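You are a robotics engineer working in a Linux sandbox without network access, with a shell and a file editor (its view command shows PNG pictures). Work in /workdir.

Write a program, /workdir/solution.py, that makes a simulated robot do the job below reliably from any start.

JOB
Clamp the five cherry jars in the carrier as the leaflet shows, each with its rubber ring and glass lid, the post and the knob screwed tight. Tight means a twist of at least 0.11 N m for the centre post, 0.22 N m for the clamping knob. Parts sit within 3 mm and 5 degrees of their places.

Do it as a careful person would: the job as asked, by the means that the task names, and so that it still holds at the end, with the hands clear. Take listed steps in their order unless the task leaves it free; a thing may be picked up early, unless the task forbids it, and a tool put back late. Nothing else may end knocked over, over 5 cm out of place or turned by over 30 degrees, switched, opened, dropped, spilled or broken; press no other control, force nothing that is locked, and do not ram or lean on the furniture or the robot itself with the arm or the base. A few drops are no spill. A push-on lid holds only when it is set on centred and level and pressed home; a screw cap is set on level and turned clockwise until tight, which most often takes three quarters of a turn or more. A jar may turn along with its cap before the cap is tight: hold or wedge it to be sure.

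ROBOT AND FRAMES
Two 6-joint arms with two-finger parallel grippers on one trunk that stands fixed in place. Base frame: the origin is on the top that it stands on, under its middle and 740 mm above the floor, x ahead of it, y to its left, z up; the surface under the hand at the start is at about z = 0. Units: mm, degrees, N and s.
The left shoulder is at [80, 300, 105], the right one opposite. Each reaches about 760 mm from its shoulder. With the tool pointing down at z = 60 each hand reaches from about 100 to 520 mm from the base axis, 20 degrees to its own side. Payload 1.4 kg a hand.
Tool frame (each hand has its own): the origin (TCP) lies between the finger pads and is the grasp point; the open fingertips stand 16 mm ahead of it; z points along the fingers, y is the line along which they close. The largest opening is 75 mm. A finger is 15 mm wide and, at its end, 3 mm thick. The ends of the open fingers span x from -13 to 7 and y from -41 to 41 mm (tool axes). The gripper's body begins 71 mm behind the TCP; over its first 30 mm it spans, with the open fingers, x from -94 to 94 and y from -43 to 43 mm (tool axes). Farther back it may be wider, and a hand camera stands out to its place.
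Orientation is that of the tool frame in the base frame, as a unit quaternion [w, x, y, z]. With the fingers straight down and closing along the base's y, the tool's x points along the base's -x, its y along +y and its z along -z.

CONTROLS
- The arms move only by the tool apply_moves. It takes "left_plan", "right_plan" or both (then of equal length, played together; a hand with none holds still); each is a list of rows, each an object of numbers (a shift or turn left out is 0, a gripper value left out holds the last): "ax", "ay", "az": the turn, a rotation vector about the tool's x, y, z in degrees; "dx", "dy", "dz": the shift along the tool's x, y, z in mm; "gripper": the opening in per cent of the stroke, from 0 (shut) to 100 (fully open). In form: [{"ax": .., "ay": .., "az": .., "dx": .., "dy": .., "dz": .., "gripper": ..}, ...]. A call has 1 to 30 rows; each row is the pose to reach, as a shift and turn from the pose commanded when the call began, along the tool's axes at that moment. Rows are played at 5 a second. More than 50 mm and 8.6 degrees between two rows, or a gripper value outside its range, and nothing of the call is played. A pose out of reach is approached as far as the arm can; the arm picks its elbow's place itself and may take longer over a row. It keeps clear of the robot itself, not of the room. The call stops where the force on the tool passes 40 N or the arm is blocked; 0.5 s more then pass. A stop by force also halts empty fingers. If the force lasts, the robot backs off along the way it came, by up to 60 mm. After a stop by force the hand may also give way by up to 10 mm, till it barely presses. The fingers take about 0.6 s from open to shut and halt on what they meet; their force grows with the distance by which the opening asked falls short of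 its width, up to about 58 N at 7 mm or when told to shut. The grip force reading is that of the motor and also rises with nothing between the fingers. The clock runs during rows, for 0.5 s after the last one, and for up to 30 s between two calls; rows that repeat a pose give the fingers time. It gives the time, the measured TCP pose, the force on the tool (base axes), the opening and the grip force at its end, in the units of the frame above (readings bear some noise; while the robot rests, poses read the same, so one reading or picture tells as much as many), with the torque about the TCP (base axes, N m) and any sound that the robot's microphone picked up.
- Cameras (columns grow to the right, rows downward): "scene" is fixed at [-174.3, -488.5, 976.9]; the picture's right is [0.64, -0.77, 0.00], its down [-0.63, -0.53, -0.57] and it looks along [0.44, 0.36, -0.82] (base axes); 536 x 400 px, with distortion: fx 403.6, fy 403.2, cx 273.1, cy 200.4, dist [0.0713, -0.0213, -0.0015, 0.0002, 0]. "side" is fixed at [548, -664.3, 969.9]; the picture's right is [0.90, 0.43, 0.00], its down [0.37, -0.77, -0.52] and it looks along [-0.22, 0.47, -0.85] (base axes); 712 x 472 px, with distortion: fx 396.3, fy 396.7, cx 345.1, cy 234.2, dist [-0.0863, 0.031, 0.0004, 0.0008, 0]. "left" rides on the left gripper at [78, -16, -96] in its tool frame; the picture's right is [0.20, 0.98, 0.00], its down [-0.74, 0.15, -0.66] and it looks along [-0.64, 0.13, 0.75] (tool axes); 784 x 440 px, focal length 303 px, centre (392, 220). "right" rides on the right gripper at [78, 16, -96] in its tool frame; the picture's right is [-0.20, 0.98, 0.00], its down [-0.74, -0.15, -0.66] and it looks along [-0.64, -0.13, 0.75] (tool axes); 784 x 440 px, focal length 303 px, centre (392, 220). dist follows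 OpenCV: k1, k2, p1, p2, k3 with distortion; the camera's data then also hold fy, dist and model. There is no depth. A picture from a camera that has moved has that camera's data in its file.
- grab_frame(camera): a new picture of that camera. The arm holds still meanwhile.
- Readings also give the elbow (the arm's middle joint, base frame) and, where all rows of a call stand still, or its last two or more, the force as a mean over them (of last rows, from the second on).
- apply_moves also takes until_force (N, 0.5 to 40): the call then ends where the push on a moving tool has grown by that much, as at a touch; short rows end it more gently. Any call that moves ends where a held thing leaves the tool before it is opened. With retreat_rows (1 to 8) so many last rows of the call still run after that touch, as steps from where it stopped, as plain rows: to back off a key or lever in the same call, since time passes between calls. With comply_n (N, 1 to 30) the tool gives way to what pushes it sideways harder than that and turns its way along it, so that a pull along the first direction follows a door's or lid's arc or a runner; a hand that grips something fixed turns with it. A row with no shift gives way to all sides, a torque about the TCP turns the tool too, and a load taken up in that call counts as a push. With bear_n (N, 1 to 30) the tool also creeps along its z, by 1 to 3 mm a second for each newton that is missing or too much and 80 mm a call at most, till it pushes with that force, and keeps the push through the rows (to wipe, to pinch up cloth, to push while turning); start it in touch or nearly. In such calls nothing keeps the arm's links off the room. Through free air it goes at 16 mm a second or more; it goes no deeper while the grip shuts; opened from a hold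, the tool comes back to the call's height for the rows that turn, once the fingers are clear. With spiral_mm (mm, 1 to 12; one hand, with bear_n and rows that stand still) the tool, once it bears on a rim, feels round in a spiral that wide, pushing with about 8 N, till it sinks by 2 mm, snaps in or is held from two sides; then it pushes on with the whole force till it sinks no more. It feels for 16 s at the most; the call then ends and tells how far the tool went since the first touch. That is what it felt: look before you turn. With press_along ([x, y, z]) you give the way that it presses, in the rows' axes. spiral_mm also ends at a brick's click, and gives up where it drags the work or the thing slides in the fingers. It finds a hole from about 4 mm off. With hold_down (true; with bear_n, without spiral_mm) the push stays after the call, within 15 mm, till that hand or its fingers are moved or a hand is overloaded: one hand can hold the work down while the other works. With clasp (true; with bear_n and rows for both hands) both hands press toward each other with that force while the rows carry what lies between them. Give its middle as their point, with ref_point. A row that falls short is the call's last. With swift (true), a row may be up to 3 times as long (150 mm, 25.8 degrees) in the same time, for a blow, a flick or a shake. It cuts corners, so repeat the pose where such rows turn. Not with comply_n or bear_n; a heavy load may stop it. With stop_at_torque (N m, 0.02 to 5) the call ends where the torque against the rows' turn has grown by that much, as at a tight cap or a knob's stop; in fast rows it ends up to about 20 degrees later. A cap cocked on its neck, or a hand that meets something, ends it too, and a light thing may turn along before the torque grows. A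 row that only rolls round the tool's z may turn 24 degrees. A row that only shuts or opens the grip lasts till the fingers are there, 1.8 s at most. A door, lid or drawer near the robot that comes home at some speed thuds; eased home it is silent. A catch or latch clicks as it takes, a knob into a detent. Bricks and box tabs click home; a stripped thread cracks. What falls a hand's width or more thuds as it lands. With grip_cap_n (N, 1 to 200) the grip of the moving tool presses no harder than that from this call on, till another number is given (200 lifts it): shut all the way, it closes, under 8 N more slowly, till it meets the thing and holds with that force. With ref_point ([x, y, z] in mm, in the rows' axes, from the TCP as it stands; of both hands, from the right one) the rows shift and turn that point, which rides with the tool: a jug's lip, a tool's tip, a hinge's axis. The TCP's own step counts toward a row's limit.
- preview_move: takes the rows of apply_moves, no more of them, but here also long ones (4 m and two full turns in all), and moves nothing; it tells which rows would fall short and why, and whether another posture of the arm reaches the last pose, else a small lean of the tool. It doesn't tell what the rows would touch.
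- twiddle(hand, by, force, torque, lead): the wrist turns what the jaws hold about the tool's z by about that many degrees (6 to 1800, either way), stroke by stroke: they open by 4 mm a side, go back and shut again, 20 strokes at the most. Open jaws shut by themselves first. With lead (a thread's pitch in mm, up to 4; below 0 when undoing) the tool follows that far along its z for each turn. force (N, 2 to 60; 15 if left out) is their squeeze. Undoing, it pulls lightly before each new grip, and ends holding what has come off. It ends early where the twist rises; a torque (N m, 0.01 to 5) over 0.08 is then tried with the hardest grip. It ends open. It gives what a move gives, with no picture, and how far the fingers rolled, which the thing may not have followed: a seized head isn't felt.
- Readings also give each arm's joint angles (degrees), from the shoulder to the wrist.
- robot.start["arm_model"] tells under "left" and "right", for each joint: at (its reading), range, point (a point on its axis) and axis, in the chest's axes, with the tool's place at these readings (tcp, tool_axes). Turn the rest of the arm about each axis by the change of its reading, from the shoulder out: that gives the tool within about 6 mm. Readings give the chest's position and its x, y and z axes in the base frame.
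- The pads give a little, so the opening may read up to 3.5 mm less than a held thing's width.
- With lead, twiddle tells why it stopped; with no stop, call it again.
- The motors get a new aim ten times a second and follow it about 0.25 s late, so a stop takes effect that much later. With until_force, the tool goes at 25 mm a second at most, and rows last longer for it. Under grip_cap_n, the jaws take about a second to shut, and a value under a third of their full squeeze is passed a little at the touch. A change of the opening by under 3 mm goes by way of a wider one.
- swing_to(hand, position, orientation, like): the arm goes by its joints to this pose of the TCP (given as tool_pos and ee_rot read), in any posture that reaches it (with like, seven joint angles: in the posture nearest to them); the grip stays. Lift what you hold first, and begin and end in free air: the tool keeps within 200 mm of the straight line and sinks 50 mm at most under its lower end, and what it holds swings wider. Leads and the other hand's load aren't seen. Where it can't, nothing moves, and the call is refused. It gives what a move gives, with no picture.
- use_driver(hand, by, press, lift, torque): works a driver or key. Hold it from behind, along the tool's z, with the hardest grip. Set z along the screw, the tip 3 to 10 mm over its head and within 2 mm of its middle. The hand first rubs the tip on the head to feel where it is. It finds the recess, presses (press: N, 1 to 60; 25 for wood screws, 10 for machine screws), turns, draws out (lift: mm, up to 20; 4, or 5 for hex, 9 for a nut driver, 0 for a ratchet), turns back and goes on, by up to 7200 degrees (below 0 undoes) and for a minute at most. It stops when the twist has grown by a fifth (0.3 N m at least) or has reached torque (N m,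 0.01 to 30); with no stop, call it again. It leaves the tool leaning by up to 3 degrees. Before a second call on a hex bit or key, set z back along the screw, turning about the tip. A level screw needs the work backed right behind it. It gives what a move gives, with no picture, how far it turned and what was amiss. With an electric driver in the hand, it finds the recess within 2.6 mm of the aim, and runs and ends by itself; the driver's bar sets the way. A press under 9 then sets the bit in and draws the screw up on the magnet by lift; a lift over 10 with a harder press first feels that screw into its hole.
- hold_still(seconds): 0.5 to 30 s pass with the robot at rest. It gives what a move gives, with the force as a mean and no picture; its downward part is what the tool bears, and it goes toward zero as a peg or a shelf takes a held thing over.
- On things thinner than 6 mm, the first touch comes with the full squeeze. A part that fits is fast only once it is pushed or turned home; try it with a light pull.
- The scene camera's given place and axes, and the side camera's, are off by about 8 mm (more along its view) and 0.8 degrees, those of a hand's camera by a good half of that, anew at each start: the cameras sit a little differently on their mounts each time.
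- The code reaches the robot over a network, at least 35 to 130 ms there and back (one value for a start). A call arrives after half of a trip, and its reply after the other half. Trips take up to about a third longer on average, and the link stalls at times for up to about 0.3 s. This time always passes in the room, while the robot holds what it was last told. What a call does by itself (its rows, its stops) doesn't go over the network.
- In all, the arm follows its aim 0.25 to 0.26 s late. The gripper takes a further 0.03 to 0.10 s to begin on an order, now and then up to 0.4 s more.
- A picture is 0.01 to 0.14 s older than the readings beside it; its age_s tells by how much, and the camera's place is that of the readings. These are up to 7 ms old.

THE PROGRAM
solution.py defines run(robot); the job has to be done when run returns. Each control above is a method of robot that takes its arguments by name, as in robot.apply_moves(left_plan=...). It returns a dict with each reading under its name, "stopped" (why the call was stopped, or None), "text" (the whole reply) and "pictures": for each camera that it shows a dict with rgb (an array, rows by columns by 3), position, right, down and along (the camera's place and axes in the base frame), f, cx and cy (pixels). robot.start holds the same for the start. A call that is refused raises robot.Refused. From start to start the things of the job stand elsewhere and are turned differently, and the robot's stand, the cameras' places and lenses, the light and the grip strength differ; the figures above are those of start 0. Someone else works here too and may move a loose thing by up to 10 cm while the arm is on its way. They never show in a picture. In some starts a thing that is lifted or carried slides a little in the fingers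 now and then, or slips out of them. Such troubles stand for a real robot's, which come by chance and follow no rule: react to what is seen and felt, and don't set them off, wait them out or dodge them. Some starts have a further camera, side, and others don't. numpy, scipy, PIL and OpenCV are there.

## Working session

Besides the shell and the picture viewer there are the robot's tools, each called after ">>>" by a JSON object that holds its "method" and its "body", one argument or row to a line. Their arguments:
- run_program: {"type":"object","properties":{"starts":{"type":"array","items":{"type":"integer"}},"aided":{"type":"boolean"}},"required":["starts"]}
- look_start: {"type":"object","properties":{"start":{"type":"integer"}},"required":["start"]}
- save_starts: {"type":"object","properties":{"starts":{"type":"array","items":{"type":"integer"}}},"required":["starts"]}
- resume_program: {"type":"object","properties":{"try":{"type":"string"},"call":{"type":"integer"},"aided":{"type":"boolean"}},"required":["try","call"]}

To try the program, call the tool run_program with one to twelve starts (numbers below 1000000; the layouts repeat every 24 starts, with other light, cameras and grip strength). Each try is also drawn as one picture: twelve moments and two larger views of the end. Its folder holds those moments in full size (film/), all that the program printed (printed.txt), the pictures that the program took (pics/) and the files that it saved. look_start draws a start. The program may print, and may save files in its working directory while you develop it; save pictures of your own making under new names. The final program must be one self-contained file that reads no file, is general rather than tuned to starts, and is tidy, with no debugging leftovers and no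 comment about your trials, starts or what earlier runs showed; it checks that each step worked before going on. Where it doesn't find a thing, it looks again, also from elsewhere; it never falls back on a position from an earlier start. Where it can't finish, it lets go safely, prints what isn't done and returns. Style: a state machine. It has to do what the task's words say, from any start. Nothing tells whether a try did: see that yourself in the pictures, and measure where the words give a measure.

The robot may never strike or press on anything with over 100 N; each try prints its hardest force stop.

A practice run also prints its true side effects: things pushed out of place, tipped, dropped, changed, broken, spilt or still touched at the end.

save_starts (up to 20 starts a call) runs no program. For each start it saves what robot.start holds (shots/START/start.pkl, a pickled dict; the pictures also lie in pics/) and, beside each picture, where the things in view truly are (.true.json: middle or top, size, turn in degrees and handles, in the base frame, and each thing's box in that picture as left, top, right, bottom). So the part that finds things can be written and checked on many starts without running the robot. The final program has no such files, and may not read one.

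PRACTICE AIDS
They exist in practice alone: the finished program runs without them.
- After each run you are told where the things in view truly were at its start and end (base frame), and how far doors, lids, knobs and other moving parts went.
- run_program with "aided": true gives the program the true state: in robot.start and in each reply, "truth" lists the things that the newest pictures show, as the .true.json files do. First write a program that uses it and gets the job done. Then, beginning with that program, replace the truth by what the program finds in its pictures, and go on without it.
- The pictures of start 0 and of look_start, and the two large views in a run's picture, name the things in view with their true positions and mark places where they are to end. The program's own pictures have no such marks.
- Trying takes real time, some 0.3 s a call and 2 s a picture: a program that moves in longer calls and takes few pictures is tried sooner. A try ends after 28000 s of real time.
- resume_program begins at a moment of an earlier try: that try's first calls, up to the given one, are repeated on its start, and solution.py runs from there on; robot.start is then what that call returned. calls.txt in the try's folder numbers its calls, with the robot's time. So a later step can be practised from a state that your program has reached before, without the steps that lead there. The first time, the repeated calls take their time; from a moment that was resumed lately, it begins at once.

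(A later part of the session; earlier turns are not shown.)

```bash
cd /workdir; grep -h -E "out of reach|would meet|falls short" runs/025_start6[34]/trace.txt | cut -c1-330 | head -20; cat tmp/q1.py; ls runs | tail -20
```

```text
  229 6r hand[22.7 -7.0 68.1 0.9 0.0 -5.3] F[0 2 1] Tz -0.02 gap 75.0/0  right hand out of reach, approached as far as the arm can: row 4 (row 4: the arm would meet the other arm; short by 17.0 mm and 3.0 degrees)
TROUBLE the arm falls short of a pose
  231 11r rel[229.0 -46.1 -7.8] tilt 0.1 yaw -144 F[-1 2 1] Tz 0.00 gap 75.0/0  right hand out of reach, approached as far as the arm can: row 2 (row 2: the arm would meet the other arm; short by 8.0 mm and 2.0 degrees)
TROUBLE the arm falls short of a pose
  233 11r rel[229.0 -46.1 -7.8] tilt 0.1 yaw -144 F[0 1 1] Tz -0.03 gap 75.0/0  right hand out of reach, approached as far as the arm can: row 2 (row 2: the arm would meet the other arm; short by 7.0 mm and 2.0 degrees)
TROUBLE the arm falls short of a pose
  235 11r rel[229.0 -46.1 -7.8] tilt 0.1 yaw -144 F[-0 2 1] Tz 0.02 gap 75.0/0  right hand out of reach, approached as far as the arm can: row 2 (row 2: the arm would meet the other arm; short by 7.0 mm and 2.0 degrees)
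TROUBLE the arm falls short of a pose
  237 11r rel[229.0 -46.1 -7.8] tilt 0.1 yaw -144 F[0 1 2] Tz -0.03 gap 75.0/0  right hand out of reach, approached as far as the arm can: row 2 (row 2: the arm would meet the other arm; short by 8.0 mm and 2.0 degrees)
TROUBLE the arm falls short of a pose
  239 11r rel[229.0 -46.1 -7.8] tilt 0.1 yaw -144 F[-0 1 1] Tz -0.02 gap 75.0/0  right hand out of reach, approached as far as the arm can: row 2 (row 2: the arm would meet the other arm; short by 8.0 mm and 2.0 degrees)
TROUBLE the arm falls short of a pose
  241 11r rel[229.0 -46.1 -7.8] tilt 0.1 yaw -144 F[0 1 -1] Tz -0.01 gap 75.0/0  right hand out of reach, approached as far as the arm can: row 2 (row 2: the arm would meet the other arm; short by 7.0 mm and 2.0 degrees)
TROUBLE the arm falls short of a pose
  243 11r rel[229.0 -46.1 -7.8] tilt 0.1 yaw -144 F[-0 1 0] Tz -0.01 gap 75.0/0  right hand out of reach, approached as far as the arm can: row 2 (row 2: the arm would meet the other arm; short by 8.0 mm and 2.0 degrees)
TROUBLE the arm falls short of a pose
  245 11r rel[229.0 -46.1 -7.8] tilt 0.1 yaw -144 F[-1 0 0] Tz 0.00 gap 75.0/0  right hand out of reach, approached as far as the arm can: row 2 (row 2: the arm would meet the other arm; short by 8.0 mm and 2.0 degrees)
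TROUBLE the arm falls short of a pose
  247 11r rel[229.0 -46.1 -7.8] tilt 0.1 yaw -144 F[1 1 1] Tz 0.00 gap 75.0/0  right hand out of reach, approached as far as the arm can: row 2 (row 2: the arm would meet the other arm; short by 7.0 mm and 2.0 degrees)
TROUBLE the arm falls short of a pose
exec(open('dev/load.py').read())
import sys,re
run=sys.argv[1]; lo,hi=map(int,sys.argv[2].split('-'))
L=pickle.load(open(f'runs/{run}/log.pkl','rb'))
for n,k,kw,r in L:
    if lo<=n<=hi and k=='apply_moves':
        h='left' if 'left_plan' in kw else 'right'
        rows=kw[h+'_plan']
        more=[l for l in r['text'].split('\n') if not l.startswith(('left_','right_','chest','time','left joints','right joints','truth'))]
        read = shift(*r[h + "_tool_pos"]); read[:3, :3] = Rotation.from_quat(np.roll(r[h + "_ee_rot"], -1)).as_matrix()
        print(n,h,len(rows),'last',np.round([rows[-1][a] for a in ROW_KEYS],1),'pos',r[h+'_tool_pos'],'q',np.round(joints_of(h,r[h+'_joint angles']),1),'ik',np.round(inverse(h,read),1),'F',r[h+'_force'])
        print('     ',' | '.join(more)[:500])
020_start29
020_start31
020_start32
020_start34
021_start24
022_start24
023_start24
024_start28
025_start48
025_start50
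025_start53
025_start59
025_start60
025_start63
025_start64
025_start65
025_start67
025_start68
025_start69
025_start70
```

```bash
cd /workdir; for r in 48 53 68; do echo == $r; grep -n -B3 -A25 "left the tool\|not in the hand" runs/025_start$r/trace.txt | cut -c1-200 | head -45; done
```

```text
== 48
25-  62 LOOK seen rel[0.9 -1.2 14.7] tilt 0.2 yaw 51 cjjlp inhand[0.2 -0.1 -0.1 -0.2 0.1 -2.8]
26-62 SEAT post  t=127 cpu=28
27-  63 4r rel[0.7 -1.2 9.6] tilt 0.1 yaw 51 F[0 2 0] Tz 0.01 gap 0.0/44  
28:  64 3r rel[0.9 -1.5 9.4] tilt 0.1 yaw 51 F[1 -1 -0] Tz -0.01 gap 0.0/45 STOP stopped in row 1 (right hand): the held thing left the tool; the commanded pose is now the measured one 
29:TROUBLE stopped in row 1 (right hand): the held thing left the tool; the commanded pose is now the measured one
30-64 RECOVER post  t=131 cpu=28
31-  65 2r rel[1.0 -1.6 9.4] tilt 0.2 yaw 51 F[0 1 0] Tz -0.04 gap 9.9/0  
32-  66 8r rel[1.0 -1.6 -6.3] tilt 0.0 yaw 51 F[-0 0 -2] Tz 0.00 gap 9.9/0  
33-  67 LOOK UNSEEN rel[1.1 -1.6 -6.3] tilt 0.0 yaw 51 crrjjjl 
34-67 CHOOSE   t=134 cpu=29
35-67 SEARCH post  t=134 cpu=29
36-  68 29r  F[-2 -2 -1] Tz 0.02 gap 9.9/0  
37-  69 LOOK UNSEEN  ckrrrjws 
38-69 CHOOSE   t=142 cpu=30
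39-69 SEARCH post  t=142 cpu=30
40-  70 14r  F[-2 -1 -2] Tz -0.02 gap 9.9/0  
41-  71 LOOK UNSEEN  crrrjj 
42-71 CHOOSE   t=146 cpu=31
43-71 SEARCH post  t=146 cpu=31
44-  72 27r  F[-0 1 -1] Tz -0.01 gap 9.9/0  
45-  73 LOOK UNSEEN  cklls 
46-73 CHOOSE   t=153 cpu=31
47-73 SEARCH post  t=153 cpu=31
48-  74 20r  F[-2 -2 -2] Tz 0.01 gap 9.9/0  
49-  75 LOOK UNSEEN  ckrrjj 
50-75 CHOOSE   t=158 cpu=32
51-75 SEARCH post  t=158 cpu=32
52-  76 21r  F[1 0 -2] Tz -0.01 gap 9.9/0  
53-  77 LOOK UNSEEN  cjj 
54-77 CHOOSE   t=164 cpu=33
== 53
411-  361 5r rel[-18.7 181.9 -40.1] tilt 0.2 yaw -101 F[-3 -1 -2] Tz 0.03 gap 3.6/13  
412-  362 LOOK seen rel[-21.1 182.5 -38.9] tilt 0.1 yaw -99 rrJks inhand[0.5 -0.5 1.5 -0.2 0.2 -1.9]
413-362 CARRY ring  t=725 cpu=145
414:  363 17r rel[-7.0 70.6 93.3] tilt 11.2 yaw -31 F[-1 -1 -1] Tz 0.03 gap 0.0/42 STOP stopped in row 17 (right hand): the held thing left the tool; the commanded pose is now the measured one 
415:TROUBLE stopped in row 17 (right hand): the held thing left the tool; the commanded pose is now the measured one
416-363 RECOVER ring  t=730 cpu=146
417-  364 2r rel[-7.0 70.7 93.3] tilt 11.2 yaw -31 F[1 -1 -0] Tz -0.02 gap 10.1/0  
418-  365 8r rel[-6.6 70.6 -74.0] tilt 0.1 yaw -31 F[-3 -3 -2] Tz 0.00 gap 10.1/0  
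419-  366 LOOK UNSEEN rel[-6.6 70.6 -74.0] tilt 0.1 yaw -31 rrrr 
420-366 CHOOSE   t=733 cpu=146
421-  367 14r rel[-66.5 0.3 -74.3] tilt 0.0 yaw 72 F[0 -1 3] Tz -0.04 gap 10.1/0  
422-367 APPROACH ring left at [470 268 16] pitch 0 -> SPOT[190 80 0] t=744 cpu=153
423-  368 11r hand[-22.2 65.4 105.1 3.3 -9.3 -12.6] F[-3 -1 -2] Tz -0.02 gap 19.8/0  
424-  369 LOOK seen hand[-21.9 66.7 105.3 3.5 -9.4 -12.6] r 
425-  370 5r hand[-1.1 -0.3 41.3 -0.2 0.2 0.1] F[-0 0 2] Tz 0.01 gap 19.8/0  
426-  371 LOOK seen hand[-0.8 1.4 41.3 -0.0 0.1 0.2] rr 
427-371 GRASP ring  t=749 cpu=154
428-  372 6r hand[0.1 -0.7 9.2 -0.2 0.4 0.2] F[1 -0 1] Tz -0.03 gap 19.8/0  
429-  373 LOOK seen hand[0.5 1.3 9.1 -0.1 0.6 0.3] rr 
430-  374 4r hand[0.0 -0.6 0.7 -0.2 0.0 0.3] F[3 2 7] Tz -0.04 gap 19.8/0  
431-  375 LOOK seen hand[-0.0 0.2 1.0 -0.2 0.1 0.3] rr 
432-  376 2r hand[-0.8 -0.7 1.2 -0.2 0.1 0.2] F[1 0 4] Tz 0.02 gap 5.3/13  
433-  377 5r rel[226.1 249.8 30.8] tilt 0.4 yaw -159 F[1 0 -1] Tz -0.04 gap 5.3/13  
434-  378 LOOK seen rel[226.6 249.2 31.2] tilt 0.6 yaw -159 rr inhand[0.2 -0.2 0.4 0.5 -0.2 0.2]
435-378 CARRY ring  t=758 cpu=156
436-  379 30r rel[113.8 59.0 100.3] tilt 9.4 yaw 55 F[2 -2 2] Tz -0.01 gap 4.9/10  
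437-  380 6r rel[66.4 24.7 69.2] tilt 5.4 yaw 32 F[1 -2 1] Tz 0.00 gap 4.9/10  
438-  381 LOOK seen rel[65.4 24.7 69.6] tilt 4.9 yaw 26 crJrrrwl inhand[3.1 -0.1 0.5 0.4 -0.1 6.9]
439-  382 7r rel[1.5 -0.1 26.3] tilt 0.1 yaw -1 F[1 -0 0] Tz 0.01 gap 4.9/10  
440-  383 LOOK seen rel[1.6 0.1 26.9] tilt 0.1 yaw -0 cJJrJw inhand[3.0 -0.1 0.5 0.4 -0.0 6.6]
--
840-  690 5r rel[142.3 -267.9 -73.0] tilt 0.3 yaw 68 F[2 -0 -3] Tz -0.03 gap 26.8/33  
841-  691 LOOK seen rel[141.8 -268.3 -73.8] tilt 0.4 yaw 68 kss inhand[0.0 -0.0 0.1 0.1 0.0 0.1]
842-691 CARRY star  t=1282 cpu=278
843:  692 14r rel[7.9 -92.1 103.3] tilt 0.8 yaw 72 F[2 1 2] Tz 0.02 gap 0.0/0 STOP stopped in row 14 (right hand): the held thing left the tool; the commanded pose is now the measured one 
844:TROUBLE stopped in row 14 (right hand): the held thing left the tool; the commanded pose is now the measured one
845-692 RECOVER star  t=1287 cpu=279
846-  693 2r rel[7.6 -92.1 103.4] tilt 0.7 yaw 72 F[0 0 -0] Tz -0.01 gap 10.1/0  
847-  694 8r rel[7.8 -92.4 -88.3] tilt 0.1 yaw 72 F[-0 -1 -1] Tz 0.01 gap 10.1/0  
848-  695 LOOK UNSEEN rel[7.8 -92.4 -88.3] tilt 0.1 yaw 72 LLLs 
849-695 CHOOSE   t=1290 cpu=279
850-695 SEARCH star  t=1290 cpu=279
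851-  696 5r  F[2 1 1] Tz 0.00 gap 10.1/0  
852-  697 LOOK UNSEEN  RRLLLLLsP 
853-697 CHOOSE   t=1292 cpu=280
== 68
137-  164 5r rel[122.7 -158.9 15.2] tilt 0.1 yaw -135 F[1 1 -3] Tz -0.02 gap 55.2/37  
138-  165 LOOK seen rel[122.5 -159.3 15.1] tilt 0.4 yaw -135 rrjjjj inhand[0.1 0.0 0.2 0.0 -0.3 -0.0]
139-165 CARRY jar  t=364 cpu=60
140:  166 8r rel[25.4 -61.6 78.0] tilt 0.2 yaw -154 F[-1 0 -1] Tz -0.04 gap 14.0/0 STOP stopped in row 8 (left hand): the held thing left the tool; the commanded pose is now the measured one 
141:TROUBLE stopped in row 8 (left hand): the held thing left the tool; the commanded pose is now the measured one
142-166 RECOVER jar  t=368 cpu=61
143-  167 2r rel[25.3 -61.5 78.0] tilt 0.2 yaw -154 F[-1 0 0] Tz 0.01 gap 24.0/0  
144-  168 5r rel[25.3 -61.6 -7.9] tilt 0.0 yaw -154 F[-1 0 -2] Tz -0.03 gap 24.0/0  
145-  169 LOOK seen rel[55.5 -120.4 -7.9] tilt 0.0 yaw -154 crrrrrjjj 
146-169 CHOOSE   t=370 cpu=61
147-169 APPROACH jar left at [362 419 0] pitch 0 -> [213 181 8] t=370 cpu=63
148-  170 6r hand[-31.0 -80.8 87.4 -0.3 -0.1 -15.1] F[-0 -0 0] Tz 0.01 gap 75.2/0  
149-  171 LOOK seen hand[-30.7 -80.6 87.0 -0.3 -0.1 -15.1] rrrrjjj 
150-  172 5r hand[-0.5 1.6 62.8 -0.2 0.4 0.1] F[-2 -2 -0] Tz -0.01 gap 75.2/0  
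151-  173 LOOK seen hand[-0.8 1.1 62.7 -0.0 0.3 0.0] rrrjjj 
152-173 GRASP jar  t=377 cpu=64
153-  174 8r hand[1.4 -0.0 19.6 0.2 -0.1 0.1] F[2 2 0] Tz 0.03 gap 75.2/0  
154-  175 LOOK seen hand[1.3 1.1 19.2 0.2 -0.0 0.1] rrrjjj 
155-  176 5r hand[0.1 -0.0 1.3 0.2 -0.0 0.1] F[0 0 2] Tz 0.00 gap 75.2/0  
156-  177 LOOK seen hand[-0.0 0.3 1.4 0.3 -0.1 0.2] rrrjjj 
157-  178 3r hand[-0.2 -0.4 -1.0 -0.3 0.1 0.1] F[-0 -0 0] Tz 0.00 gap 75.2/0  
158-  179 2r hand[0.2 -1.1 -1.6 -0.3 0.3 -0.0] F[-2 -2 0] Tz 0.01 gap 55.2/33  
159-  180 5r rel[63.5 -272.9 15.7] tilt 0.2 yaw -135 F[0 0 -3] Tz 0.03 gap 55.2/33  
160-  181 LOOK seen rel[64.1 -273.0 14.9] tilt 0.5 yaw -135 rrrjjjj inhand[-1.3 0.1 -1.7 0.4 -0.6 -0.0]
161-181 CARRY jar  t=388 cpu=66
162-  182 14r rel[-13.5 -60.4 87.4] tilt 0.6 yaw -172 F[1 -0 -2] Tz -0.02 gap 55.2/33  
163-  183 LOOK seen rel[-13.4 -60.4 87.3] tilt 0.6 yaw -172 crrrrjj inhand[-1.4 0.1 -1.7 0.4 -0.5 -0.0]
164-  184 6r rel[-0.5 0.1 39.0] tilt 0.1 yaw -180 F[-0 0 -3] Tz 0.01 gap 55.2/33  
165-  185 LOOK seen rel[-0.4 -0.4 39.1] tilt 0.2 yaw -180 crrrjjP inhand[-1.4 0.1 -1.7 0.3 -0.5 -0.0]
166-  186 6r rel[-0.7 -0.8 20.3] tilt 0.3 yaw -180 F[0 -0 -2] Tz -0.01 gap 55.2/33  
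--
594-  505 5r rel[-378.8 263.2 -41.4] tilt 0.3 yaw -100 F[-1 -1 -1] Tz 0.01 gap 5.2/13  
595-  506 LOOK seen rel[-380.6 264.0 -41.7] tilt 0.5 yaw -97 rr inhand[-1.0 -0.5 0.7 -0.3 -0.8 -3.4]
596-506 CARRY ring  t=1027 cpu=302
597:  507 20r rel[-50.2 70.0 69.0] tilt 12.0 yaw -15 F[-1 -0 -1] Tz 0.00 gap 0.0/42 STOP stopped in row 20 (left hand): the held thing left the tool; the commanded pose is now the measured one 
598:TROUBLE stopped in row 20 (left hand): the held thing left the tool; the commanded pose is now the measured one
599-507 RECOVER ring  t=1032 cpu=302
600-  508 2r rel[-50.3 70.4 69.5] tilt 12.1 yaw -15 F[0 0 0] Tz -0.02 gap 10.0/0  
601-  509 8r rel[-50.3 70.4 -74.5] tilt 0.0 yaw -15 F[-2 1 -2] Tz 0.03 gap 10.0/0  
602-  510 LOOK UNSEEN rel[-50.4 70.3 -74.5] tilt 0.0 yaw -15 csRwRJJlP 
603-510 CHOOSE   t=1036 cpu=303
604-510 APPROACH ring left at [469 563 16] pitch 0 -> [270 70 75] t=1036 cpu=305
605-  511 12r hand[9.0 -83.7 70.5 -0.1 -2.1 14.7] F[-4 -0 -0] Tz 0.00 gap 19.2/0  
606-  512 LOOK seen hand[8.1 -82.0 70.9 0.1 -2.1 14.8] r 
607-  513 5r hand[0.4 -0.7 41.3 -0.1 -0.1 -0.1] F[1 2 2] Tz 0.02 gap 19.2/0  
```

```bash
cd /workdir; cat tmp/r1.py; cat dev/load.py; cat dev/x2.py; cat dev/build.py; cp -r src /tmp/src_backup_0345
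```

```text
exec(open('dev/load.py').read())
def shots_of(run,ns,kind):
    shots=[]
    for n in ns:
        sc,h,s,tag=undump(f'runs/{run}/look{n:04d}.pkl')[:4]; s=unpack(s); arm=sc.arms[h]
        for t in sc.things: t.fallen=getattr(t,'fallen',False)
        sc.follow(arm,sc.picture_of(arm,s)); shots.append((h,arm.gap,arm.camera,s))
        if len(shots)==1: first=min((t for t in sc.all(kind) if not t.placed),key=lambda t:t.credit); at=first.pose; idx=sc.things.index(first)
    thing=sc.things[idx]; thing.put(at,flat(5)); thing.credit=0
    return sc,thing,[(sc.arms[h],*r) for h,*r in shots]
def test(run,ns,kind,out):
    sc,thing,shots=shots_of(run,ns,kind); t0=time.time()
    views=[view_for(sc,thing,*s) for s in shots]; P=likely_poses(thing,views); t1=time.time()
    for p,r in zip(P,rating(kind,P,views,1)): 
        if len(sys.argv)>4: print('  ',fmt(apply(p,np.array([[0,0,HEIGHT[kind]/2]])),0),fmt(p[:3,2],2),round(r,2))
    pose=locate(sc,thing,shots); print(run,ns,kind,'from',fmt(thing.at,0),'->',None if pose is None else (fmt(pose[:3,3]),fmt(pose[:3,2],2),round(tilt_of(pose))),f'{t1-t0:.1f}s {time.time()-t1:.1f}s',flush=True)
    show=P[0] if pose is None else pose
    for v,s in zip(views,shots):
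        o=Outline(v.picture,kind,inv(v.camera)@show)
        if len(o.points)>3: out.append(crop(s[3],[o],run[-2:]+(' NONE' if pose is None else ''),260))
if __name__=='__main__':
    out=[]
    for run,ns,kind in eval(sys.argv[1]): test(run,ns,kind,out)
    sheet(out,6,'tmp/a.png')
import os; os.environ['OMP_NUM_THREADS']='1'; os.environ['OPENBLAS_NUM_THREADS']='1'
import json,pickle,time,glob,sys
for _f in sorted(glob.glob('src/[ab]_*.py'))+sorted(glob.glob('src/[c-z]_*.py'))+['dev/viz.py','dev/hook.py']: exec(compile(open('/workdir/'+_f).read(),_f,'exec'))
np.set_printoptions(precision=2,suppress=True,linewidth=170)
def draw(im,ol,scale=1,col=None):
    for (x,y),s in zip(ol.pixels,ol.coloured): cv2.circle(im,(int(round((x+.5)*scale-.5)),int(round((y+.5)*scale-.5))),0 if scale<2.5 else 1,col or((0,255,255) if s else (255,0,255)),-1)
def crop(rgb,ols,t='',S=380):
    p=np.vstack([o.pixels for o in ols]); c=(p.min(0)+p.max(0))/2; w=max((p.max(0)-p.min(0)).max()*1.25,50); k=S/w
    im=cv2.warpAffine(rgb,np.array([[k,0,S/2-k*c[0]],[0,k,S/2-k*c[1]]]),(S,S),flags=cv2.INTER_CUBIC)
    for o in ols:
        for q,s in zip(o.pixels,o.coloured): cv2.circle(im,tuple(np.round((q-c)*k+S/2).astype(int).tolist()),1 if k>2 else 0,(0,255,255) if s else (255,0,255),-1)
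    return lab(im,t)
def cam_of(p):
    T=shift(*p['position']); T[:3,:3]=Rotation.from_matrix(np.array([p['right'],p['down'],p['along']]).T).as_matrix(); return T
def truth_things(tr):
    out=[]
    for t in tr:
        k=t['name'].split()[1]; p=np.array(list(t['centre'][:2])+[t['foot_top_z'][0]],float); y=t['yaw']
        if k=='ring': p[:2]-=polar(4.5,y)
        if k in('carrier','star'): y+=90
        out.append((k,upright(p,y)))
    return out
def adj(T):
    A=np.zeros((6,6)); R=T[:3,:3]; A[:3,:3]=A[3:,3:]=R; A[:3,3:]=np.radians(np.cross(T[:3,3],R.T).T); return A
def unpack(s):
    if isinstance(s,dict): s=s['rgb']
    return s if s.ndim==3 else cv2.imdecode(s,1)
def run(robot): launch(robot, ck='020_start28/ck0671_choose.pkl')
import sys,glob
parts=sorted(glob.glob('/workdir/src/*.py'))
parts.insert(2,'/workdir/dev/dims.py') if not glob.glob('/workdir/src/c_*.py') else None
parts+=['/workdir/'+a for a in sys.argv[1:]]
s=''.join(open(p).read().rstrip('\n')+'\n' for p in parts)
compile(s,'solution.py','exec'); open('/workdir/solution.py','w').write(s); print(len(s.splitlines()),'lines')
```

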